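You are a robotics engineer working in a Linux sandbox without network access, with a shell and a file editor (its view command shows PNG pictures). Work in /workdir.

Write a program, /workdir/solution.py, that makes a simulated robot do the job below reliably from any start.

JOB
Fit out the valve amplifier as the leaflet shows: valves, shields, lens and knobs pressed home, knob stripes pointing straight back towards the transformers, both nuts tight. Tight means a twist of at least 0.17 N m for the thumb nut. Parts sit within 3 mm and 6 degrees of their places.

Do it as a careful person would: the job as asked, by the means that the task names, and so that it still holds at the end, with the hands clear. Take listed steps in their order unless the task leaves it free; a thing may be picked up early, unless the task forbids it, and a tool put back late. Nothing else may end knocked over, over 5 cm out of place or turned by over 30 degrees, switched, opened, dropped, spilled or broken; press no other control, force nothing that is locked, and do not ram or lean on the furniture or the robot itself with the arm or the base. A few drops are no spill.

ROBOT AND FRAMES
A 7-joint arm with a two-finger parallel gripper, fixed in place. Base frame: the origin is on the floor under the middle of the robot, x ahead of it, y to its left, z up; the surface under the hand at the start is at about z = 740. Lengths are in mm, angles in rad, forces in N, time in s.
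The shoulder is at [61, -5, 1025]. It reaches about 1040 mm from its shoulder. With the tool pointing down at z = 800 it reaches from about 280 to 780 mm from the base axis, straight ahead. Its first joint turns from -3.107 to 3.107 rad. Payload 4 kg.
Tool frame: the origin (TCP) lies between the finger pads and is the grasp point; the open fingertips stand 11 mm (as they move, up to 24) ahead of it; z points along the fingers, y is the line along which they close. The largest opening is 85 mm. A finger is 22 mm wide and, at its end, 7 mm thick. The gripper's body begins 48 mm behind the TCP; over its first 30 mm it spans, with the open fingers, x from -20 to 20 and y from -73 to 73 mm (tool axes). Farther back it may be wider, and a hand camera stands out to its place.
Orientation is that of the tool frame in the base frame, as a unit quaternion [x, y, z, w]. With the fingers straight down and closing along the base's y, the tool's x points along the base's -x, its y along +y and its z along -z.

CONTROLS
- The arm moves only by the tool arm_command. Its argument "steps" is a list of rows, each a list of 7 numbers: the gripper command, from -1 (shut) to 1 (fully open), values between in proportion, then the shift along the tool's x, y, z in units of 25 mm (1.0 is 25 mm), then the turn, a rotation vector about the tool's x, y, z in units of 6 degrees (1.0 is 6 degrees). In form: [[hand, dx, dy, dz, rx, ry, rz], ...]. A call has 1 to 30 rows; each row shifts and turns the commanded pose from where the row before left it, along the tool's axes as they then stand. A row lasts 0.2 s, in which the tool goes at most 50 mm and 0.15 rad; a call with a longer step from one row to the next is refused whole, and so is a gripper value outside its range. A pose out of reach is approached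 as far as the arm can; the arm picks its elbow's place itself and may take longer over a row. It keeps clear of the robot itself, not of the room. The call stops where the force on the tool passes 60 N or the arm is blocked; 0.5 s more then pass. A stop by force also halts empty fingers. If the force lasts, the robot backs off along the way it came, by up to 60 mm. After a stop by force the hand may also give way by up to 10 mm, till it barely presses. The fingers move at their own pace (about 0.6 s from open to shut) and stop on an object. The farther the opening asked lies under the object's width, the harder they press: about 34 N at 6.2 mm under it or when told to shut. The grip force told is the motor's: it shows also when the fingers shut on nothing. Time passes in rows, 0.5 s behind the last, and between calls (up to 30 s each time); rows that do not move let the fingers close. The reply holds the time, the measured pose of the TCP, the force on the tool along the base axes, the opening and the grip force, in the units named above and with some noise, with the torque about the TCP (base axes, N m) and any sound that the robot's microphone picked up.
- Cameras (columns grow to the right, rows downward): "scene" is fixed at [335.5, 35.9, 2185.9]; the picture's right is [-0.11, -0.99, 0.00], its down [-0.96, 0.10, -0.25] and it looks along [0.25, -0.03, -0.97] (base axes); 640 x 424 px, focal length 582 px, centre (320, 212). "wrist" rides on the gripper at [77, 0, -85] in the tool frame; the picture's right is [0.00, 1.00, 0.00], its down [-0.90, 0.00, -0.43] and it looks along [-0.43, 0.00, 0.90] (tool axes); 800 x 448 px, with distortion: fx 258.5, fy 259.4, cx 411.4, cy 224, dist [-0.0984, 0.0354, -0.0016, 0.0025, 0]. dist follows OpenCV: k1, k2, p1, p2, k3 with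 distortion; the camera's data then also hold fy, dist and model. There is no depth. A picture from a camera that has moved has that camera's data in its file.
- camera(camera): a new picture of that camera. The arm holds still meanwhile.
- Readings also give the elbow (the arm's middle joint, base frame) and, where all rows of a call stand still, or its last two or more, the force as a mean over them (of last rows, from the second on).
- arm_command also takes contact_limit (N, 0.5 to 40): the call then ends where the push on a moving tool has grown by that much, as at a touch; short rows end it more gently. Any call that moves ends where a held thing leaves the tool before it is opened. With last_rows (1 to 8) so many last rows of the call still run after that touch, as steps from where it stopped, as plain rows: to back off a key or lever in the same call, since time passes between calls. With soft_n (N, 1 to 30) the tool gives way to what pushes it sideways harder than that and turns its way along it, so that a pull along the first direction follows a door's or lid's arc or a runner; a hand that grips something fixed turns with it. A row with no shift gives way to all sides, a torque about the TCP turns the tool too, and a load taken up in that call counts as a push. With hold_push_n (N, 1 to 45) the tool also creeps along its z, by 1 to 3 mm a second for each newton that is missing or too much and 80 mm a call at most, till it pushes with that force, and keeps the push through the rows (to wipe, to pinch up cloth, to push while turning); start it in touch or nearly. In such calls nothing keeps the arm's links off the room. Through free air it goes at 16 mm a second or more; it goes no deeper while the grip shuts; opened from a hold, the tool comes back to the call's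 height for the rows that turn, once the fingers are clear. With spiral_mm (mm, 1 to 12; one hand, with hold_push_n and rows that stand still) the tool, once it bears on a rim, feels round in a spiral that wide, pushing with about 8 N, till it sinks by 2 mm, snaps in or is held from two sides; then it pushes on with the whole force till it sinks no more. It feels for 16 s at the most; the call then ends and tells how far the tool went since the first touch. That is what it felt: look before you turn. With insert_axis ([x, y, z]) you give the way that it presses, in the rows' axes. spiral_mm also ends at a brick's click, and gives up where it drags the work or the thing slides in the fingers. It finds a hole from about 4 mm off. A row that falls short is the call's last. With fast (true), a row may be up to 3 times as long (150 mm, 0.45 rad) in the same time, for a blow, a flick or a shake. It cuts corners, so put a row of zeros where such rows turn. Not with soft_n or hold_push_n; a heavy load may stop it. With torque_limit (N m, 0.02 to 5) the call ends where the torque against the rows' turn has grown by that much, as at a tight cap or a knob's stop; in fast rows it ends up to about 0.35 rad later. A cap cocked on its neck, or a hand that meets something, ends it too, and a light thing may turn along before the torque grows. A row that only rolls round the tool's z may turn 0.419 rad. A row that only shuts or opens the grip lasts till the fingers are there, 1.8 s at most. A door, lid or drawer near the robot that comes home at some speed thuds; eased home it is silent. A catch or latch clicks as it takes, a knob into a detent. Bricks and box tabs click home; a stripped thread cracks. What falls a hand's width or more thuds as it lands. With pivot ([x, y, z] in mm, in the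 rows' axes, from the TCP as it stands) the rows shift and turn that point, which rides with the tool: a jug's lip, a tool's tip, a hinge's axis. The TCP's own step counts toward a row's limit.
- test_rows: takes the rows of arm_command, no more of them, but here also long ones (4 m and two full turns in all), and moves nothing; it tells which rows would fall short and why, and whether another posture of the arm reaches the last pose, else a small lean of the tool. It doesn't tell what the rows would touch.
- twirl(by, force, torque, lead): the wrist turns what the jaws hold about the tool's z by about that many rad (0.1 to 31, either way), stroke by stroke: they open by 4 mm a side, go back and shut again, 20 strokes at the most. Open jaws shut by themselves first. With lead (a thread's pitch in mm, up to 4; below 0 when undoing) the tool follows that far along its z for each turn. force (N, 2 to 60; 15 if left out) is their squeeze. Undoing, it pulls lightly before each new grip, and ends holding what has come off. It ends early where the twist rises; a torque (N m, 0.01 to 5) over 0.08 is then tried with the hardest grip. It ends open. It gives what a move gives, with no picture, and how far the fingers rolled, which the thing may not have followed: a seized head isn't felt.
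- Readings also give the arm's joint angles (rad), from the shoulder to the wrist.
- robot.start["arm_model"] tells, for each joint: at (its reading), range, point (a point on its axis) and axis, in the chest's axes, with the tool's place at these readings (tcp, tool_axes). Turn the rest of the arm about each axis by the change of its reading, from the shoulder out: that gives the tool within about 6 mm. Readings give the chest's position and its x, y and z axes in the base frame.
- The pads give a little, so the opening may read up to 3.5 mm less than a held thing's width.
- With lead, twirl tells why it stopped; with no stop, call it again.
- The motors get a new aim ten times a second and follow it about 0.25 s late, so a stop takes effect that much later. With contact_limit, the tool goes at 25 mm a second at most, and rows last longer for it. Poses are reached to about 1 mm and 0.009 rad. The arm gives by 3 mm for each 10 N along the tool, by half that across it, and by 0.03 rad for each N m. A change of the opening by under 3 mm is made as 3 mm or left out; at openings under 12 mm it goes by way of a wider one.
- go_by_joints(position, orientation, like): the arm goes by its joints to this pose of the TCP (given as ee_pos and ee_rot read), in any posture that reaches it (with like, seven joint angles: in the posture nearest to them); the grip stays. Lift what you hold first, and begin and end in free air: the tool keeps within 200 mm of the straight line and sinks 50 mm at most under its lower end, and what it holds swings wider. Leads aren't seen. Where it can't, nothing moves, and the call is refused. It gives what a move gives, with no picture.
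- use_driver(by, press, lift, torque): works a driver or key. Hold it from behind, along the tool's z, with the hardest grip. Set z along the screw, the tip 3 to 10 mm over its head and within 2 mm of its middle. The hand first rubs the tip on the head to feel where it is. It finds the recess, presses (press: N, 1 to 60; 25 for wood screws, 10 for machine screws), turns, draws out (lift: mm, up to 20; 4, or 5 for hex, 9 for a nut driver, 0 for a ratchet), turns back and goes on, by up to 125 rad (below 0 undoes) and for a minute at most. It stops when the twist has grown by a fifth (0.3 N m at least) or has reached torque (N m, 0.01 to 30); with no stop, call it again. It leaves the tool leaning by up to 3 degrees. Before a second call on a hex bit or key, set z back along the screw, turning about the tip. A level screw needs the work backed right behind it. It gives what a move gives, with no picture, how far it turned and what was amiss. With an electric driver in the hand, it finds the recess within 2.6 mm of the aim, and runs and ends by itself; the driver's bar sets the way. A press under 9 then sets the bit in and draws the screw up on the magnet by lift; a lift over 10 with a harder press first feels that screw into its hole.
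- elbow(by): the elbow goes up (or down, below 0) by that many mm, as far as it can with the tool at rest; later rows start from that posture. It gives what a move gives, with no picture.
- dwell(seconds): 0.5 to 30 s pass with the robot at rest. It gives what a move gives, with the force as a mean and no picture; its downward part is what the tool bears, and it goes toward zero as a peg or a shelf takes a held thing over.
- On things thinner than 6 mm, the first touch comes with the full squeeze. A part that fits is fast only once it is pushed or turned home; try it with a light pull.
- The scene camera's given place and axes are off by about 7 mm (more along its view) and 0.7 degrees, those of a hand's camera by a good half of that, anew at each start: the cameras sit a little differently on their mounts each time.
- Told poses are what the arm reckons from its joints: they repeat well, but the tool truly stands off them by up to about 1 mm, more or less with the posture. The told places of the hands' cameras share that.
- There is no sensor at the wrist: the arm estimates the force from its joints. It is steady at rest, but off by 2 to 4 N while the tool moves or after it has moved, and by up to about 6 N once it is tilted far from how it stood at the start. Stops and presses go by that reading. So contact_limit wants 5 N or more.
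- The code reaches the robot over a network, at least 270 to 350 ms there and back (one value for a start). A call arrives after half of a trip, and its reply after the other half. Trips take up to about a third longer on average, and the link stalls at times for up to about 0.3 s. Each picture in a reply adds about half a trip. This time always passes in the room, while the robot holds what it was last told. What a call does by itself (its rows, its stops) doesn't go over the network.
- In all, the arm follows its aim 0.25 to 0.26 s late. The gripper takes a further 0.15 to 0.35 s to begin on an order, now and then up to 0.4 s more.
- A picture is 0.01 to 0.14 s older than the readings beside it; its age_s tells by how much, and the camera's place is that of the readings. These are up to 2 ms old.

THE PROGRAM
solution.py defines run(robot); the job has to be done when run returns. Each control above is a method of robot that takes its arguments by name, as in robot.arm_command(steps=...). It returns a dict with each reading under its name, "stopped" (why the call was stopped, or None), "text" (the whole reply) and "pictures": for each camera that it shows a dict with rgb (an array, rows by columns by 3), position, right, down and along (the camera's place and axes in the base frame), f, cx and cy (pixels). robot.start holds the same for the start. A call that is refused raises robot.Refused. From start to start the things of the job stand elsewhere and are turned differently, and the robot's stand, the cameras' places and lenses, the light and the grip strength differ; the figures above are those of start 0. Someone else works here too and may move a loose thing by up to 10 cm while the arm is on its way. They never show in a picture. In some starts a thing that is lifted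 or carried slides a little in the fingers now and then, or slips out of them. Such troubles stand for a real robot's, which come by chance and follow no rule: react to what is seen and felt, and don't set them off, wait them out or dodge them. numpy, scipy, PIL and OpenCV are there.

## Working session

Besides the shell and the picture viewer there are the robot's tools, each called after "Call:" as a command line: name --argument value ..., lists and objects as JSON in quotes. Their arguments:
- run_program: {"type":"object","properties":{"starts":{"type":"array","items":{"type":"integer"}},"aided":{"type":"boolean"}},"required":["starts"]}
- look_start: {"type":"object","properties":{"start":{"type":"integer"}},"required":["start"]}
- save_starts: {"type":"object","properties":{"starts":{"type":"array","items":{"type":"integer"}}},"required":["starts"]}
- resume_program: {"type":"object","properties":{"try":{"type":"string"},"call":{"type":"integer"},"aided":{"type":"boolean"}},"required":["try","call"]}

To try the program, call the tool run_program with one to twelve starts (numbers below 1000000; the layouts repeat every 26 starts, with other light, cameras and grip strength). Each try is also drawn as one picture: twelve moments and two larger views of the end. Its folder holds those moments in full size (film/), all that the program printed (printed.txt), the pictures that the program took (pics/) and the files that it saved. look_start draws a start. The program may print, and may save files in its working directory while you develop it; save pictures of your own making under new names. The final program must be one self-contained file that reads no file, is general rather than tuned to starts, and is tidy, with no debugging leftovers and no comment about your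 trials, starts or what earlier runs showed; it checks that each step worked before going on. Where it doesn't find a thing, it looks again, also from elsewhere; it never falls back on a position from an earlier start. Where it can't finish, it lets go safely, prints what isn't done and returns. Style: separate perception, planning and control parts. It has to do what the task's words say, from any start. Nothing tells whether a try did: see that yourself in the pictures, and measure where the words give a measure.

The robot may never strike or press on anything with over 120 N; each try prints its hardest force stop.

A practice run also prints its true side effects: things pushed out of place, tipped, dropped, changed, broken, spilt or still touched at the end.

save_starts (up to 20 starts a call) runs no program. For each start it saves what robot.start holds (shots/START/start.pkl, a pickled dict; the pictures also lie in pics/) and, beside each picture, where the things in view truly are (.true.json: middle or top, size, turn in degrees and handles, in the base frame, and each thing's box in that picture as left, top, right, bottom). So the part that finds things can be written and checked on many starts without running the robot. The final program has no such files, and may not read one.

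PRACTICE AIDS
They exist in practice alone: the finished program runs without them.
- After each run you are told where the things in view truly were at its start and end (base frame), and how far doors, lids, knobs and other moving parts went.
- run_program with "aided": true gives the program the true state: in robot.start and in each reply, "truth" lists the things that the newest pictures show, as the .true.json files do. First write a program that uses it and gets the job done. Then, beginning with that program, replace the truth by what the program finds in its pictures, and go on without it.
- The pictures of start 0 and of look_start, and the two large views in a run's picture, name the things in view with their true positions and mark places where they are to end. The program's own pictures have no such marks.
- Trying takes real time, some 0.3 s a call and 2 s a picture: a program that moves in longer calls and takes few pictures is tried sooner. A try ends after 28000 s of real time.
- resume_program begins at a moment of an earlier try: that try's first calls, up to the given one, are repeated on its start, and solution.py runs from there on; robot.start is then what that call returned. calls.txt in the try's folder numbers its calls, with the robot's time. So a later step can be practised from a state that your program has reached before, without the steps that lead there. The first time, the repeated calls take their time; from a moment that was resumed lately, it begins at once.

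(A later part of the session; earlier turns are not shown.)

Call:
run_program --starts '[1000,1001,1002,1003,1004,1005,1006,1007]'

```text
start 1000: the program ran to its end; ended at 1745 s after 843 calls; force stops 0; side effects: none; picture: runs/042_start1000/film.png
truly, at the start (base frame, mm): valve amplifier middle [470.0, -484.0, 821.0], turned -135.0 degrees; valve guard middle [288.0, -810.0, 757.0], turned -118.0 degrees; small valve middle [633.0, -123.0, 750.0], turned -52.0 degrees; small valve middle [772.0, -120.0, 750.0], turned -98.0 degrees; small valve middle [827.0, -221.0, 750.0], turned 130.0 degrees; output valve middle [433.0, -92.0, 755.0], turned 151.0 degrees; output valve middle [366.0, -190.0, 755.0], turned 111.0 degrees; rectifier valve middle [691.0, -376.0, 758.0], turned 106.0 degrees; valve shield middle [836.0, -378.0, 754.0], turned 79.0 degrees; valve shield middle [444.0, -248.0, 754.0], turned -49.0 degrees; valve shield middle [403.0, -306.0, 754.0], turned -93.0 degrees; amplifier knob middle [298.0, -304.0, 748.0], turned 74.0 degrees; amplifier knob middle [243.0, -448.0, 748.0], turned -170.0 degrees; amplifier knob middle [215.0, -561.0, 748.0], turned 50.0 degrees; amplifier knob middle [131.0, -752.0, 748.0], turned -155.0 degrees; lamp lens middle [142.0, -649.0, 748.0], turned 147.0 degrees
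truly, at the end (base frame, mm): valve amplifier middle [472.0, -490.0, 821.0], turned -133.0 degrees; valve guard middle [288.0, -810.0, 757.0], turned -118.0 degrees; small valve middle [633.0, -123.0, 750.0], turned -52.0 degrees; small valve middle [772.0, -120.0, 750.0], turned -98.0 degrees; small valve middle [827.0, -221.0, 750.0], turned 130.0 degrees; output valve middle [481.0, -498.0, 829.0], turned 65.0 degrees; output valve middle [524.0, -453.0, 829.0], turned 79.0 degrees; rectifier valve middle [51.0, -545.0, 789.0], turned 95.0 degrees; valve shield middle [836.0, -378.0, 754.0], turned 79.0 degrees; valve shield middle [444.0, -248.0, 754.0], turned -49.0 degrees; valve shield middle [403.0, -306.0, 754.0], turned -93.0 degrees; amplifier knob middle [298.0, -304.0, 748.0], turned 74.0 degrees; amplifier knob middle [243.0, -448.0, 748.0], turned -170.0 degrees; amplifier knob middle [215.0, -561.0, 748.0], turned 50.0 degrees; amplifier knob middle [131.0, -752.0, 748.0], turned -155.0 degrees; lamp lens middle [142.0, -649.0, 748.0], turned 147.0 degrees
Stopped: a rectifier valve could not be found or fitted
Not fitted: rectifier valve, small valve, small valve, small valve, valve shield, valve shield, valve shield, valve guard, thumb nut, thumb nut, knob, knob, knob, knob, lamp lens

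start 1001: the program ran to its end; ended at 1776 s after 683 calls; force stops 0; side effects: none; picture: runs/042_start1001/film.png
truly, at the start (base frame, mm): valve amplifier middle [499.0, -55.0, 821.0], turned 177.0 degrees; valve guard middle [693.0, -358.0, 757.0], turned -120.0 degrees; small valve middle [507.0, 102.0, 750.0], turned 3.0 degrees; small valve middle [707.0, 309.0, 750.0], turned -150.0 degrees; small valve middle [558.0, 116.0, 750.0], turned 19.0 degrees; output valve middle [465.0, 439.0, 755.0], turned -101.0 degrees; output valve middle [436.0, 199.0, 755.0], turned 14.0 degrees; rectifier valve middle [487.0, 201.0, 758.0], turned -173.0 degrees; valve shield middle [718.0, 495.0, 754.0], turned 180.0 degrees; valve shield middle [786.0, 382.0, 754.0], turned -25.0 degrees; valve shield middle [447.0, 344.0, 754.0], turned -180.0 degrees; amplifier knob middle [435.0, -233.0, 748.0], turned 87.0 degrees; amplifier knob middle [533.0, -279.0, 748.0], turned -151.0 degrees; amplifier knob middle [565.0, -211.0, 748.0], turned -61.0 degrees; amplifier knob middle [545.0, -412.0, 748.0], turned 4.0 degrees; lamp lens middle [515.0, -467.0, 748.0], turned -84.0 degrees
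truly, at the end (base frame, mm): valve amplifier middle [499.0, -55.0, 821.0], turned 177.0 degrees; valve guard middle [499.0, -67.0, 889.0], turned 177.0 degrees; small valve middle [457.0, -10.0, 813.0], turned -8.0 degrees; small valve middle [517.0, -14.0, 813.0], turned 0.0 degrees; output valve middle [499.0, -68.0, 830.0], turned -1.0 degrees; output valve middle [560.0, -71.0, 829.0], turned -15.0 degrees; rectifier valve middle [437.0, -63.0, 831.0], turned 53.0 degrees; valve shield middle [457.0, -10.0, 819.0], turned 114.0 degrees; valve shield middle [517.0, -14.0, 819.0], turned 52.0 degrees; valve shield middle [576.0, -17.0, 819.0], turned 91.0 degrees; amplifier knob middle [612.0, 24.0, 803.0], turned 178.0 degrees; amplifier knob middle [488.0, 31.0, 803.0], turned 177.0 degrees; amplifier knob middle [550.0, 27.0, 803.0], turned 176.0 degrees; amplifier knob middle [426.0, 35.0, 803.0], turned 176.0 degrees; lamp lens middle [380.0, 37.0, 802.0], turned -27.0 degrees; thumb nut middle [387.0, -60.0, 899.0], turned 33.0 degrees
All parts are fitted and both nuts are tight.

start 1002: the program ran to its end; ended at 1487 s after 578 calls; force stops 0; side effects: none; picture: runs/042_start1002/film.png
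truly, at the start (base frame, mm): valve amplifier middle [675.0, -10.0, 821.0], turned -90.0 degrees; valve guard middle [736.0, -338.0, 757.0], turned -107.0 degrees; small valve middle [593.0, 442.0, 750.0], turned -28.0 degrees; small valve middle [527.0, 347.0, 750.0], turned -165.0 degrees; small valve middle [824.0, 280.0, 750.0], turned -78.0 degrees; output valve middle [782.0, 210.0, 755.0], turned 116.0 degrees; output valve middle [479.0, 45.0, 755.0], turned -129.0 degrees; rectifier valve middle [419.0, 227.0, 758.0], turned 117.0 degrees; valve shield middle [777.0, 331.0, 754.0], turned 178.0 degrees; valve shield middle [713.0, 309.0, 754.0], turned 139.0 degrees; valve shield middle [484.0, 330.0, 754.0], turned 148.0 degrees; amplifier knob middle [521.0, -231.0, 748.0], turned 74.0 degrees; amplifier knob middle [626.0, -311.0, 748.0], turned 135.0 degrees; amplifier knob middle [559.0, -277.0, 748.0], turned -96.0 degrees; amplifier knob middle [645.0, -471.0, 748.0], turned 39.0 degrees; lamp lens middle [465.0, -396.0, 748.0], turned 0.0 degrees
truly, at the end (base frame, mm): valve amplifier middle [675.0, -10.0, 821.0], turned -90.0 degrees; valve guard middle [687.0, -10.0, 889.0], turned -90.0 degrees; small valve middle [633.0, -55.0, 813.0], turned 127.0 degrees; small valve middle [634.0, 5.0, 813.0], turned 74.0 degrees; output valve middle [687.0, -10.0, 829.0], turned 107.0 degrees; output valve middle [687.0, 52.0, 829.0], turned 124.0 degrees; rectifier valve middle [687.0, -72.0, 831.0], turned 88.0 degrees; valve shield middle [633.0, 5.0, 819.0], turned 177.0 degrees; valve shield middle [633.0, -55.0, 819.0], turned -131.0 degrees; valve shield middle [633.0, 65.0, 819.0], turned 106.0 degrees; amplifier knob middle [590.0, 98.0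, 803.0], turned -90.0 degrees; amplifier knob middle [590.0, 36.0, 803.0], turned -90.0 degrees; amplifier knob middle [590.0, -88.0, 803.0], turned -90.0 degrees; amplifier knob middle [590.0, -26.0, 803.0], turned -90.0 degrees; lamp lens middle [590.0, -134.0, 802.0], turned 29.0 degrees; thumb nut middle [687.0, -122.0, 899.0], turned 48.0 degrees
All parts are fitted and both nuts are tight.

start 1003: the program ran to its end; ended at 1990 s after 865 calls; force stops 0; side effects: none; picture: runs/042_start1003/film.png
truly, at the start (base frame, mm): valve amplifier middle [675.0, -160.0, 821.0], turned -90.0 degrees; valve guard middle [711.0, -492.0, 757.0], turned -94.0 degrees; small valve middle [482.0, -204.0, 750.0], turned -84.0 degrees; small valve middle [695.0, 269.0, 750.0], turned 149.0 degrees; small valve middle [624.0, 265.0, 750.0], turned -61.0 degrees; output valve middle [461.0, 88.0, 755.0], turned 86.0 degrees; output valve middle [461.0, -142.0, 755.0], turned 25.0 degrees; rectifier valve middle [789.0, 84.0, 758.0], turned 5.0 degrees; valve shield middle [510.0, 181.0, 754.0], turned 121.0 degrees; valve shield middle [723.0, 124.0, 754.0], turned -23.0 degrees; valve shield middle [857.0, 179.0, 754.0], turned -47.0 degrees; amplifier knob middle [512.0, -388.0, 748.0], turned -59.0 degrees; amplifier knob middle [528.0, -339.0, 748.0], turned -138.0 degrees; amplifier knob middle [590.0, -448.0, 748.0], turned -42.0 degrees; amplifier knob middle [620.0, -543.0, 748.0], turned -119.0 degrees; lamp lens middle [795.0, -575.0, 748.0], turned 130.0 degrees
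truly, at the end (base frame, mm): valve amplifier middle [675.0, -160.0, 821.0], turned -90.0 degrees; valve guard middle [687.0, -160.0, 889.0], turned -90.0 degrees; small valve middle [633.0, -205.0, 813.0], turned 123.0 degrees; small valve middle [633.0, -145.0, 813.0], turned 79.0 degrees; output valve middle [687.0, -160.0, 829.0], turned 91.0 degrees; output valve middle [687.0, -98.0, 829.0], turned 78.0 degrees; rectifier valve middle [687.0, -222.0, 831.0], turned 94.0 degrees; valve shield middle [633.0, -205.0, 819.0], turned -139.0 degrees; valve shield middle [633.0, -145.0, 819.0], turned 95.0 degrees; valve shield middle [633.0, -85.0, 819.0], turned 88.0 degrees; amplifier knob middle [590.0, -176.0, 803.0], turned -89.0 degrees; amplifier knob middle [590.0, -238.0, 803.0], turned -94.0 degrees; amplifier knob middle [590.0, -114.0, 803.0], turned -91.0 degrees; amplifier knob middle [590.0, -52.0, 803.0], turned -89.0 degrees; lamp lens middle [590.0, -284.0, 802.0], turned -125.0 degrees; thumb nut middle [687.0, -272.0, 899.0], turned -128.0 degrees
All parts are fitted and both nuts are tight.

start 1004: the program ran to its end; ended at 1903 s after 829 calls; force stops 0; side effects: none; picture: runs/042_start1004/film.png
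truly, at the start (base frame, mm): valve amplifier middle [625.0, -360.0, 821.0], turned -90.0 degrees; valve guard middle [695.0, -689.0, 757.0], turned -116.0 degrees; small valve middle [674.0, -118.0, 750.0], turned -67.0 degrees; small valve middle [763.0, -110.0, 750.0], turned 127.0 degrees; small valve middle [638.0, 123.0, 750.0], turned 166.0 degrees; output valve middle [581.0, 96.0, 755.0], turned -106.0 degrees; output valve middle [440.0, -389.0, 755.0], turned 76.0 degrees; rectifier valve middle [716.0, 103.0, 758.0], turned -84.0 degrees; valve shield middle [738.0, 26.0, 754.0], turned 76.0 degrees; valve shield middle [400.0, -15.0, 754.0], turned 32.0 degrees; valve shield middle [459.0, -226.0, 754.0], turned -74.0 degrees; amplifier knob middle [561.0, -569.0, 748.0], turned 134.0 degrees; amplifier knob middle [485.0, -560.0, 748.0], turned -129.0 degrees; amplifier knob middle [469.0, -668.0, 748.0], turned -109.0 degrees; amplifier knob middle [404.0, -758.0, 748.0], turned 93.0 degrees; lamp lens middle [565.0, -700.0, 748.0], turned -137.0 degrees
truly, at the end (base frame, mm): valve amplifier middle [625.0, -360.0, 821.0], turned -90.0 degrees; valve guard middle [695.0, -689.0, 757.0], turned -116.0 degrees; output valve middle [637.0, -360.0, 829.0], turned 108.0 degrees; output valve middle [638.0, -298.0, 829.0], turned 93.0 degrees; rectifier valve middle [637.0, -423.0, 831.0], turned 107.0 degrees; valve shield middle [583.0, -285.0, 819.0], turned -157.0 degrees; valve shield middle [583.0, -405.0, 819.0], turned -146.0 degrees; valve shield middle [583.0, -345.0, 819.0], turned -72.0 degrees; amplifier knob middle [561.0, -569.0, 748.0], turned 134.0 degrees; amplifier knob middle [485.0, -560.0, 748.0], turned -129.0 degrees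; amplifier knob middle [469.0, -668.0, 748.0], turned -109.0 degrees; amplifier knob middle [404.0, -758.0, 748.0], turned 93.0 degrees; lamp lens middle [565.0, -700.0, 748.0], turned -137.0 degrees; thumb nut middle [441.0, -481.0, 747.0], turned -108.0 degrees; thumb nut middle [389.0, -593.0, 747.0], turned 134.0 degrees; tallest diffuser block middle [715.0, 245.0, 800.0], turned -94.0 degrees
Stopped: a valve guard could not be found or fitted
Not fitted: valve guard, thumb nut, thumb nut, knob, knob, knob, knob, lamp lens

start 1005: the program ran to its end; ended at 1764 s after 708 calls; force stops 0; side effects: none; picture: runs/042_start1005/film.png
truly, at the start (base frame, mm): valve amplifier middle [675.0, -110.0, 821.0], turned -90.0 degrees; valve guard middle [718.0, -422.0, 757.0], turned -86.0 degrees; small valve middle [504.0, -46.0, 750.0], turned 45.0 degrees; small valve middle [712.0, 127.0, 750.0], turned 139.0 degrees; small valve middle [519.0, 309.0, 750.0], turned 149.0 degrees; output valve middle [781.0, 124.0, 755.0], turned 67.0 degrees; output valve middle [521.0, 36.0, 755.0], turned 134.0 degrees; rectifier valve middle [514.0, 206.0, 761.0], turned -95.0 degrees; valve shield middle [796.0, 250.0, 754.0], turned -54.0 degrees; valve shield middle [765.0, 179.0, 754.0], turned 113.0 degrees; valve shield middle [874.0, 215.0, 754.0], turned 177.0 degrees; amplifier knob middle [579.0, -319.0, 748.0], turned -70.0 degrees; amplifier knob middle [568.0, -379.0, 748.0], turned 50.0 degrees; amplifier knob middle [644.0, -429.0, 748.0], turned -82.0 degrees; amplifier knob middle [564.0, -503.0, 748.0], turned -8.0 degrees; lamp lens middle [592.0, -448.0, 748.0], turned -135.0 degrees
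truly, at the end (base frame, mm): valve amplifier middle [675.0, -110.0, 821.0], turned -90.0 degrees; valve guard middle [687.0, -109.0, 889.0], turned -90.0 degrees; small valve middle [633.0, -155.0, 813.0], turned 153.0 degrees; output valve middle [687.0, -47.0, 829.0], turned 167.0 degrees; output valve middle [688.0, -109.0, 829.0], turned 108.0 degrees; rectifier valve middle [687.0, -172.0, 831.0], turned 91.0 degrees; valve shield middle [633.0, -95.0, 819.0], turned 162.0 degrees; valve shield middle [633.0, -155.0, 819.0], turned -106.0 degrees; valve shield middle [633.0, -35.0, 819.0], turned 118.0 degrees; amplifier knob middle [590.0, -188.0, 803.0], turned -90.0 degrees; amplifier knob middle [590.0, -126.0, 803.0], turned -89.0 degrees; amplifier knob middle [590.0, -2.0, 803.0], turned -89.0 degrees; lamp lens middle [590.0, -234.0, 802.0], turned -119.0 degrees; thumb nut middle [687.0, 2.0, 899.0], turned 140.0 degrees; thumb nut middle [687.0, -222.0, 899.0], turned 170.0 degrees; guard rest middle [718.0, -422.0, 747.0], turned -86.0 degrees
All parts are fitted and both nuts are tight.

start 1006: the program ran to its end; ended at 1741 s after 683 calls; force stops 0; side effects: none; picture: runs/042_start1006/film.png
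truly, at the start (base frame, mm): valve amplifier middle [625.0, -160.0, 821.0], turned -90.0 degrees; valve guard middle [682.0, -478.0, 757.0], turned -85.0 degrees; small valve middle [460.0, 112.0, 750.0], turned -77.0 degrees; small valve middle [479.0, -171.0, 750.0], turned -25.0 degrees; small valve middle [521.0, 276.0, 750.0], turned 17.0 degrees; output valve middle [418.0, -63.0, 755.0], turned 167.0 degrees; output valve middle [686.0, 323.0, 755.0], turned -97.0 degrees; rectifier valve middle [670.0, 187.0, 758.0], turned 60.0 degrees; valve shield middle [715.0, 245.0, 754.0], turned -14.0 degrees; valve shield middle [855.0, 120.0, 754.0], turned -166.0 degrees; valve shield middle [774.0, 88.0, 754.0], turned -27.0 degrees; amplifier knob middle [532.0, -364.0, 748.0], turned -31.0 degrees; amplifier knob middle [405.0, -338.0, 748.0], turned -154.0 degrees; amplifier knob middle [485.0, -531.0, 748.0], turned -103.0 degrees; amplifier knob middle [568.0, -515.0, 748.0], turned 155.0 degrees; lamp lens middle [551.0, -596.0, 748.0], turned 148.0 degrees
truly, at the end (base frame, mm): valve amplifier middle [625.0, -160.0, 821.0], turned -90.0 degrees; valve guard middle [637.0, -160.0, 889.0], turned -90.0 degrees; small valve middle [583.0, -205.0, 813.0], turned 161.0 degrees; small valve middle [583.0, -145.0, 813.0], turned 104.0 degrees; small valve middle [583.0, -85.0, 813.0], turned 34.0 degrees; output valve middle [637.0, -160.0, 829.0], turned 106.0 degrees; output valve middle [637.0, -98.0, 829.0], turned 78.0 degrees; rectifier valve middle [637.0, -222.0, 831.0], turned 88.0 degrees; valve shield middle [583.0, -205.0, 819.0], turned -89.0 degrees; valve shield middle [583.0, -85.0, 819.0], turned 138.0 degrees; valve shield middle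 [583.0, -145.0, 819.0], turned 107.0 degrees; amplifier knob middle [540.0, -176.0, 803.0], turned -92.0 degrees; amplifier knob middle [540.0, -238.0, 803.0], turned -90.0 degrees; amplifier knob middle [540.0, -114.0, 803.0], turned -90.0 degrees; amplifier knob middle [540.0, -52.0, 803.0], turned -89.0 degrees; lamp lens middle [540.0, -284.0, 802.0], turned 163.0 degrees
All parts are fitted and both nuts are tight.

start 1007: the program ran to its end; ended at 1718 s after 693 calls; force stops 0; side effects: none; picture: runs/042_start1007/film.png
truly, at the start (base frame, mm): valve amplifier middle [725.0, 40.0, 821.0], turned -90.0 degrees; valve guard middle [774.0, -288.0, 757.0], turned -87.0 degrees; small valve middle [523.0, 301.0, 750.0], turned 98.0 degrees; small valve middle [806.0, 321.0, 750.0], turned 34.0 degrees; small valve middle [811.0, 260.0, 750.0], turned 52.0 degrees; output valve middle [582.0, 500.0, 755.0], turned -43.0 degrees; output valve middle [737.0, 474.0, 755.0], turned 161.0 degrees; rectifier valve middle [930.0, 359.0, 758.0], turned 90.0 degrees; valve shield middle [802.0, 376.0, 754.0], turned -172.0 degrees; valve shield middle [501.0, 132.0, 754.0], turned 46.0 degrees; valve shield middle [474.0, 296.0, 754.0], turned -122.0 degrees; amplifier knob middle [671.0, -158.0, 748.0], turned -37.0 degrees; amplifier knob middle [666.0, -234.0, 748.0], turned -66.0 degrees; amplifier knob middle [496.0, -325.0, 748.0], turned -47.0 degrees; amplifier knob middle [678.0, -340.0, 748.0], turned -47.0 degrees; lamp lens middle [570.0, -299.0, 748.0], turned -2.0 degrees
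truly, at the end (base frame, mm): valve amplifier middle [725.0, 40.0, 821.0], turned -90.0 degrees; valve guard middle [736.0, 39.0, 889.0], turned -90.0 degrees; small valve middle [683.0, 115.0, 813.0], turned -11.0 degrees; small valve middle [683.0, -5.0, 813.0], turned 105.0 degrees; small valve middle [683.0, 55.0, 813.0], turned 138.0 degrees; output valve middle [737.0, 102.0, 829.0], turned 122.0 degrees; output valve middle [738.0, 41.0, 829.0], turned 108.0 degrees; rectifier valve middle [737.0, -21.0, 831.0], turned 117.0 degrees; valve shield middle [683.0, -5.0, 819.0], turned -130.0 degrees; valve shield middle [683.0, 115.0, 819.0], turned 118.0 degrees; valve shield middle [683.0, 55.0, 819.0], turned -159.0 degrees; amplifier knob middle [640.0, 86.0, 803.0], turned -89.0 degrees; amplifier knob middle [640.0, -38.0, 803.0], turned -89.0 degrees; amplifier knob middle [640.0, 148.0, 803.0], turned -89.0 degrees; amplifier knob middle [640.0, 24.0, 803.0], turned -89.0 degrees; lamp lens middle [640.0, -84.0, 802.0], turned 13.0 degrees
All parts are fitted and both nuts are tight.
```

```bash
cd /workdir && ls runs | tail -20 && ls runs/042_start1000 runs/042_start1004 && cat runs/042_start1000/printed.txt && cat runs/042_start1004/printed.txt && wc -l src/*.py
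```

```text
040_start109
040_start110
040_start111
040_start112
040_start113
041_start106
041_start107
041_start108
041_start109
041_start110
041_start111
041_start112
042_start1000
042_start1001
042_start1002
042_start1003
042_start1004
042_start1005
042_start1006
042_start1007
runs/042_start1000:
calls.txt
film
film.png
pics
printed.txt
solution.py

runs/042_start1004:
calls.txt
film
film.png
pics
printed.txt
solution.py
Stopped: a rectifier valve could not be found or fitted
Not fitted: rectifier valve, small valve, small valve, small valve, valve shield, valve shield, valve shield, valve guard, thumb nut, thumb nut, knob, knob, knob, knob, lamp lens
Stopped: a valve guard could not be found or fitted
Not fitted: valve guard, thumb nut, thumb nut, knob, knob, knob, knob, lamp lens
    87 src/a1_base.py
    78 src/a2_things.py
   141 src/a3_parts.py
   271 src/b1_view.py
   275 src/b2_parts.py
   303 src/b3_room.py
    88 src/c1_kin.py
   164 src/c2_plan.py
   323 src/c3_planner.py
    77 src/c4_looks.py
   118 src/d_control.py
   457 src/e_job.py
  2382 total
```

```bash
cd /workdir && cat src/e_job.py
```

```text
# ======================================================================================
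# The job
# ======================================================================================

ATTEMPTS = 18               # for each place
TIGHT = 0.25                # N m
THREAD_PITCH = 1.0
LIGHT_PUSH, TRIAL_PUSH, SPIRAL_PUSH, FULL_PUSH = 8.0, 12.0, 28.0, 36.0
MOST_SLIDE = 12.0           # how far a part may give way in the fingers while it is pressed


class Unfinished(Exception):
    """The job cannot go on."""


class Job:
    def __init__(self, robot):
        self.arm = Arm(robot)
        self.planner = Planner(Kinematics(robot.start))
        self.correction = np.zeros(6)
        self.bench = None
        self.load = None            # the held part, in the tool frame
        self.taken_by = None        # the hold in which it was picked up
        self.fetched = set()        # parts that were laid on a free spot
        self.to_do = [kind for kind in LEAFLET_ORDER for _ in kind.places]

    def say(self, *words):
        print(*words)

    # ---- Getting about and looking ----

    def room(self):
        return self.bench.room() if self.bench else HeightMap(np.zeros(3))

    def travel(self, pose, near=None):
        """Swings through free air to a pose; False if there is no way."""
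        kin, arm, room = self.planner.kin, self.arm, self.room()
        goal, _ = kin.posture(pose, *((arm.joints, 1.0) if near is None else (near, 5.0)))
        if goal is None or not hand_is_clear(room, [pose], arm.gap, roomy=True)[0]:
            return False
        if np.linalg.norm(pose.p - arm.pose.p) < 60 and np.abs(goal - arm.joints).max() < 0.3:
            return arm.follow([pose])
        route = self.planner.route(arm.joints, goal, room, arm.gap, self.load)
        if not route:
            self.say("  no route", arm.joints.round(1), goal.round(1))
        for posture in route or ():
            way = self.planner.poses_along(arm.joints, posture, 12)[1:]
            way[-1] = pose if posture is goal else way[-1]
            if not arm.swing(way, posture):
                return False
        return bool(route) and np.linalg.norm(pose.p - arm.pose.p) < 8

    def go_over(self, hold):
        return self.travel(hold.way[-1], hold.posture)

    def shoot(self):
        return View(self.arm.picture(), self.arm.gap, self.correction)

    def look_from(self, poses):
        self.arm.set_opening(FULL_OPENING)
        return [self.shoot() for pose in poses if self.travel(self.planner.pulled_in(pose))]

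    def sight_amplifier(self, pose):
        """The amplifier's rough pose, or None, and the view of it; a doubtful match gets a second look."""
        score, rough, views = 0.0, None, self.look_from([pose])
        if views:
            score, rough = find_amplifier(views[0])
        if 0.45 < score < 0.65 and 300 < np.linalg.norm(rough.p[:2]) < 950:
            views = self.look_from([overview_of(rough.p)]) or views
            score, rough = find_amplifier(views[0])
        return rough if score > 0.56 else None, views

    def find_bench(self):
        """Finds the amplifier and what stands round it, and learns how the camera is mounted."""
        for attempt, pose in enumerate(overview_poses()):
            rough, views = self.sight_amplifier(pose)
            if not rough:
                continue
            views += self.look_from([*calibration_poses(rough, 0.3 * attempt), *survey_poses(rough, 0.03 * attempt)])
            amp, correction = calibrate(views, rough) or (None, None)
            leaflet = amp and find_leaflet(views, amp)
            if leaflet:
                self.correction = correction
                self.bench = Bench(amp, leaflet, fit_riser(views, leaflet), find_rack(views, amp, 560, 178))
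                self.note_parts(views, amp.p, 640)
                self.bench.strangers = map_strangers(views, self.bench)
                return
        raise Unfinished("the amplifier and its leaflet were not found")

    def note_parts(self, views, centre, half, spare=()):
        """Looks anew for the loose parts round a centre; a known part that no view could show is kept.

        Of a spare kind one more is sought than is missing, as something else may have been taken for it.
        """
        bench, room = self.bench, self.bench.room()
        expected = [part for part in bench.loose if np.abs(part.pose.p - centre)[:2].max() < half - 60
                    and best_views(part.pose.p, views, 1, room.clear_sight)]
        bench.loose = [part for part in bench.loose if part not in expected]
        bench.loose += find_parts(views, bench, [*bench.missing(), *spare], centre, half, expected)
        bench.guard_rest = bench.guard_rest or next((part.pose for part in bench.loose if part.kind is GUARD), None)

    def look_round(self, point):
        views, rack = self.look_from(poses_over(point)), self.bench.rack
        if views and rack and np.linalg.norm(rack.p - point) < 200:
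            self.bench.rack = find_rack(views, rack, 40, 16) or rack
        self.note_parts(views, point, 200)

    def search(self, attempt, spare):
        """Looks over the whole table anew, and then over the deck for what is still missing."""
        bench = self.bench
        views = self.look_from(survey_poses(bench.amp, 0.13 * (attempt % 3 - 1)))
        self.note_parts(views, bench.amp.p, 760, spare)
        if bench.missing() or spare:
            views += self.look_from(deck_poses(bench.amp))
            bench.loose += find_fallen(views, bench, [*bench.missing(), *spare])

    # ---- Taking a part ----

    def back_out(self, hold):
        """Goes from where the tool is, at or near a hold, up the hold's way."""
        low = self.arm.pose.shifted(way_out(hold.tool) * max(hold.way[0].p[2] - self.arm.pose.p[2], 0))
        self.arm.follow([low], 10.0)
        self.arm.follow([pose for pose in hold.way[1:] if pose.p[2] > low.p[2] or pose is hold.way[-1]])

    def look_closely(self, part, hold):
        """Goes most of the way to a hold and notes where the part lies; False if it is not about where it was."""
        arm = self.arm
        arm.set_opening(FULL_OPENING)
        if not self.go_over(hold):
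            self.planner.mishaps.append(hold.tool)
            return False
        views, way = [self.shoot()], stand_off(hold, 65)
        if not hand_is_clear(self.room(), way, FULL_OPENING, roomy=True).all():
            arm.set_opening(hold.opening)
        if not arm.follow(way[1:]):
            self.planner.mishaps.append(hold.tool)
            self.back_out(hold)
            return False
        views.append(self.shoot())
        seen = fit_part(GUARD, part.pose, views) if part.kind is GUARD else examine(part, views, self.bench)
        moved = np.linalg.norm(seen.pose.p - part.pose.p)
        self.say(f"  seen {seen.score:.2f} moved {moved:.1f} {math.degrees(angle_between(seen.pose.axis, part.pose.axis)):.0f}", seen.note and np.round(seen.note, 2))
        if self.bench.believes(seen) and moved < 12:
            tipped, part.pose, part.score = part.tipped, seen.pose, seen.score
            if part.tipped == tipped:
                return True
        self.planner.mishaps.append(hold.tool)
        self.back_out(hold)
        self.look_round(part.pose.p)
        return False

    def enter(self, hold):
        """Goes from over a hold into it; False if something is in the way."""
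        arm = self.arm
        arm.set_opening(hold.opening)
        if not arm.follow([pose for pose in hold.way[1:2] if pose.p[2] < arm.pose.p[2]] + hold.way[:1], 12.0):
            return False
        arm.settle(hold.way[0])
        return arm.feel_to(hold.tool)

    def take(self, part, plan, replan):
        """Picks a part up; gives the plan as fitted to a close look, or None."""
        if not self.look_closely(part, plan.grip):
            return None
        arm, rough, plan = self.arm, plan, replan(plan.grip.tool)
        if not plan or plan.cost > rough.cost + 2.5:
            self.say("  plan lost")
            self.planner.mishaps.append(rough.grip.tool)
            self.back_out(rough.grip)
            return None
        if self.enter(plan.grip):
            tool = arm.pose
            if part.flat:
                arm.follow([plan.grip.tool.shifted(-1.6 * Z)])
            arm.set_opening(0)
            self.say(f"  gap {arm.gap - part.kind.width:.1f} off", (tool.p - plan.grip.tool.p).round(1))
            if arm.holds(part.kind):
                self.bench.loose.remove(part)
                self.load, self.taken_by = plan.load, plan.grip
            else:
                arm.set_opening(plan.grip.opening)
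        else:
            self.say("  touched", (arm.pose.p - plan.grip.tool.p).round(1))
        if not self.load:
            self.planner.mishaps.append(plan.grip.tool)
        self.back_out(plan.grip)
        if self.still_holding():
            return plan
        self.look_round(part.pose.p)
        return None

    def still_holding(self):
        if self.load and not self.arm.holds(self.load.kind):
            self.say("  lost", self.arm.gap, self.arm.pose.p.round())
            self.load = None
        return self.load is not None

    # ---- Moving a part to where it is easier to take ----

    def lay_down(self, release):
        """Lays the held part on the table; True if it was let go there."""
        arm = self.arm
        if not self.go_over(release) or not self.still_holding():
            return False
        lowered = arm.follow(release.way[1::-1])
        if lowered:
            arm.feel_to(release.tool.shifted(-2 * Z), 5)
            self.say("  laid", (arm.pose.p - release.tool.p).round(1))
        laid = self.still_holding() and lowered
        if laid:
            part = Part(self.load.kind, release.tool @ self.load.pose)
            part.pose, self.load = come_to_rest(part, self.bench.supports()), None
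            arm.set_opening(release.opening)
            self.bench.loose.append(part)
            self.fetched.add(part)
        self.back_out(release)
        return laid

    def put_away_load(self):
        """Lays the held part, if there is one, on a free spot, or else back where it lay."""
        if not self.still_holding():
            return
        for release in itertools.chain(self.planner.putting_down(self.bench, self.load, self.arm.joints),
                                       [self.taken_by]):
            if self.lay_down(release):
                self.look_round(release.tool.p)
            if not self.still_holding():
                return
        raise Unfinished("there is no room to lay a part down")

    def fetch(self, part, plan):
        plan = self.take(part, plan, lambda like: self.planner.fetching(self.bench, part, self.arm.joints, like))
        if plan and self.lay_down(plan.release) and plan.grip.opening > part.kind.width + 15:
            self.look_round((plan.release.tool @ plan.load.pose).p)

    def shove(self, part, plan):
        arm, before = self.arm, part.pose.p
        if not self.look_closely(part, plan.start):
            return
        start, end = (plan.start.shifted(part.pose.p - before), plan.end.shifted(part.pose.p - before))
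        run = end.tool.p - start.tool.p
        if self.enter(start.shifted(8 * plan.on_top * Z)):
            if plan.on_top:
                arm.drag(start.tool, run)
            else:
                arm.feel_to(end.tool, 12)
        if np.linalg.norm(arm.pose.p - start.tool.p) < np.linalg.norm(arm.pose.p - end.tool.p):
            self.planner.mishaps.append(start.tool)
        self.say("  shoved", (arm.pose.p - end.tool.p).round(1))
        self.back_out(end.shifted((arm.pose.p - end.tool.p) * [1, 1, 0]))
        self.look_round(before + run / 2)

    # ---- Fitting a part ----

    def soundings(self, kind, lines):
        """Sets the held part down along one upright line of the tool after another.

        Yields the line, the force read in free air, and how far over its seat the part stands.
        """
        arm, seat = self.arm, lines[0].p[2]
        hover, arm.sounds = arm.pose.p[2], ""
        for line in lines:
            arm.follow([arm.pose.at_height(hover), line.at_height(hover)])
            arm.settle(line.at_height(hover))
            unloaded = arm.force[2]
            arm.feel_to(line.at_height(seat - 8), 6)
            self.say("  touch", (arm.pose.p - lines[0].p).round(1))
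            if not self.still_holding():
                return
            yield line, unloaded, arm.pose.p[2] - seat
            hover = max(seat + kind.rim + 5, arm.pose.p[2] + 4)

    def press_home(self, kind, release):
        """Finds the hole or the collar under the held part and presses it home; True if it snapped."""
        arm, seat, bottomed = self.arm, release.p[2], 0
        spirals = [4, 6, 8] if kind.rubs else []
        for line, unloaded, short in self.soundings(kind, probing_lines(release, kind)):
            arm.press_down(line, unloaded, FULL_PUSH if short < 5 else TRIAL_PUSH, FULL_PUSH, seat - MOST_SLIDE)
            self.say("  press", (arm.pose.p - release.p).round(1), arm.snapped)
            if spirals and not arm.snapped and arm.pose.p[2] > seat + 6:
                arm.spiral_in(spirals.pop(0), SPIRAL_PUSH)
                self.say("  spiral", (arm.pose.p - release.p).round(1), arm.snapped)
            bottomed += arm.pose.p[2] < seat + 5
            if arm.snapped or bottomed == 2 or arm.pose.p[2] < seat - 0.7 * MOST_SLIDE:
                break
        return arm.snapped

    def set_on_studs(self, kind, release):
        """Lowers the held guard or nut over the studs; True if it went down over them."""
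        arm, lines, highest = self.arm, probing_lines(release, kind), None
        for line, unloaded, short in self.soundings(kind, lines[:7] + lines):
            if highest is None or short < highest - 0.5:
                arm.press_down(line, unloaded, LIGHT_PUSH, LIGHT_PUSH, release.p[2] - 4)
                short = arm.pose.p[2] - release.p[2]
                self.say("  press", (self.arm.pose.p - release.p).round(1), False)
            highest = max(short, highest or short)
            if short < (max(4, highest - 13) if kind is GUARD else max(7.5, highest - 3)):
                return True
        return False

    def stripe_error(self, place):
        """How far the stripe of the knob in the fingers is turned from straight back, or None if it is not seen."""
        seat = self.bench.seat(KNOB, place, KNOB.yaws[0])
        seen = stripe_pose(Pose(seat.R, self.arm.pose(self.load.pose.p)), self.shoot(), 60)
        self.say("  stripe", seen and round(math.degrees(wrap(bearing(seen.R[:, 0]) - bearing(seat.R[:, 0]))), 1))
        return seen and wrap(bearing(seen.R[:, 0]) - bearing(seat.R[:, 0]))

    def slip_on_shaft(self, release):
        """Finds the shaft under the held knob; gives the force read in free air, or None if it is not found."""
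        arm, on_shaft, spirals = self.arm, release.p[2] + 6, [4, 6, 8]
        for line, unloaded, _ in self.soundings(KNOB, probing_lines(release, KNOB)):
            if arm.pose.p[2] > on_shaft:
                arm.press_down(line, unloaded, LIGHT_PUSH, LIGHT_PUSH, on_shaft)
                self.say("  press", (arm.pose.p - release.p).round(1), False)
            if arm.pose.p[2] > on_shaft and spirals:
                arm.spiral_in(spirals.pop(0), LIGHT_PUSH)
                self.say("  spiral", (arm.pose.p - release.p).round(1), arm.snapped)
            if arm.pose.p[2] <= on_shaft:
                return unloaded
        return None

    def fit_knob(self, place, release):
        """Slips the held knob on its shaft, turns its stripe straight back and presses it home; True if it snapped."""
        arm, shaft = self.arm, self.bench.seat(KNOB, place).p
        error = self.stripe_error(place)
        unloaded = None if error is None else self.slip_on_shaft(release.turned(-Z * error, shaft))
        if unloaded is None:
            return False
        for _ in range(4):
            error = self.stripe_error(place)
            if abs(error or 0) < math.radians(1.7):
                break
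            arm.twist(-error, shaft)
        if not arm.snapped:
            arm.press_down(arm.pose, unloaded, FULL_PUSH, FULL_PUSH, release.p[2] - MOST_SLIDE)
        self.say("  press", (arm.pose.p - release.p).round(1), arm.snapped)
        return arm.snapped

    def straddle_nut(self, place):
        """Brings the open fingers round a nut that sits on its stud; gives the hold."""
        for _ in range(4):
            hold = self.planner.screwing(self.bench, place, self.arm.joints)
            if not hold:
                break
            if self.go_over(hold):
                if self.enter(hold):
                    return hold
                self.back_out(hold)
            self.planner.mishaps.append(hold.tool)
        raise Unfinished("a nut on its stud could not be taken hold of")

    def tighten(self, place):
        """Screws down a nut that sits on its stud."""
        arm, hold, confirmed = self.arm, self.straddle_nut(place), 0
        for _ in range(25):
            confirmed = confirmed + 1 if arm.screw_down(6, TIGHT, THREAD_PITCH) else 0
            self.say("  twirl", (arm.pose.p - hold.tool.p).round(1), confirmed, arm.text.split("fingers rolled")[-1].split())
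            if arm.gap < NUT.width + 6:
                arm.set_opening(hold.opening)
            rolled = axes_from(hold.tool.axis, arm.pose.R[:, 0])
            if confirmed == 2:
                break
            arm.settle(Pose(rolled, hold.tool.p))
        self.back_out(replace(hold, way=[Pose(rolled, pose.p) for pose in hold.way]))
        if confirmed < 2:
            raise Unfinished("a nut did not get tight")

    def seat(self, kind, place, release):
        """Brings the held part from over its place on to it; True if it got there."""
        if not self.arm.follow(release.way[1::-1]):
            return False
        if kind in (GUARD, NUT):
            return self.set_on_studs(kind, release.tool)
        return self.fit_knob(place, release.tool) if kind is KNOB else self.press_home(kind, release.tool)

    def install(self, part, place, plan):
        arm, kind = self.arm, part.kind
        plan = self.take(part, plan, lambda like: self.planner.fitting(self.bench, part, place, arm.joints, like))
        if not plan or not self.go_over(plan.release) or not self.still_holding():
            return
        seated = self.seat(kind, place, plan.release)
        if seated:
            self.bench.fitted[kind, place] = Part(kind, plan.release.tool @ plan.load.pose)
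            self.load = None
            arm.set_opening(plan.release.opening)
        elif self.still_holding():
            self.planner.mishaps.append(plan.release.tool)
        self.back_out(plan.release)
        if seated and kind is NUT:
            self.tighten(place)

    # ---- The whole job ----

    def moves(self, kind, place, shove_first):
        """Moves that would bring a place a step nearer to being filled, the most promising first."""
        planner, bench, near = self.planner, self.bench, self.arm.joints
        parts = sorted((part for part in bench.loose if part.kind is kind),
                       key=lambda part: (part not in self.fetched, planner.trouble_at(part.pose.p)))
        last_resorts = []
        if parts and shove_first:
            yield self.shove, parts[0], planner.shoving(bench, parts[0], near)
        for part in parts:
            direct = None if part.tipped or part.on_deck else planner.fitting(bench, part, place, near)
            if direct and (direct.cost < 8 or part in self.fetched):
                yield self.install, part, place, direct
            fetch = planner.fetching(bench, part, near) if part.tipped or part not in self.fetched else None
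            if fetch and fetch.grip.cost < 10:
                yield self.fetch, part, fetch
            last_resorts += [(self.install, part, place, direct), (self.fetch, part, fetch)]
        for part in parts:
            yield self.shove, part, planner.shoving(bench, part, near)
        yield from last_resorts

    def fill(self, kind, place):
        setbacks = 0
        for attempt in range(ATTEMPTS):
            missing, mishaps = len(self.bench.missing()), len(self.planner.mishaps)
            moves = self.moves(kind, place, shove_first=setbacks % 3 == 2)
            action, *arguments = next((move for move in moves if move[-1]), [None])
            if action:
                self.say(kind.name, place, {"install": "fit"}.get(action.__name__, action.__name__), arguments[0].pose.p[:2].round(), arguments[0].tipped, round(getattr(arguments[-1], "cost", 0), 1))
                action(*arguments)
                self.put_away_load()
            if (kind, place) in self.bench.fitted:
                return
            setbacks = setbacks + 1 if len(self.planner.mishaps) > mishaps else 0
            if not action or len(self.bench.missing()) > missing or attempt % 6 == 5:
                self.say(f"{kind.name} search")
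                self.search(attempt, [] if action or kind in self.bench.missing() else [kind])
        raise Unfinished(f"a {kind.name} could not be found or fitted")

    def work(self):
        self.find_bench()
        for kind in LEAFLET_ORDER:
            for place in sorted(kind.places, key=lambda place: -np.linalg.norm(self.bench.seat(kind, place).p[:2])):
                self.fill(kind, place)
                self.to_do.remove(kind)

    def let_go(self):
        """Rises clear of everything and lays down what is still held."""
        self.arm.feel_to(self.planner.pulled_in(self.arm.pose.at_height(max(self.arm.pose.p[2], TRAVEL_Z))), 15)
        self.put_away_load()


def run(robot):
    job = Job(robot)
    for step in (job.work, job.let_go):
        try:
            step()
        except (Unfinished, robot.Refused) as reason:
            print("Stopped:", reason)
    if job.to_do:
        print("Not fitted:", ", ".join(kind.name for kind in job.to_do))
    else:
        print("All parts are fitted and both nuts are tight.")
```

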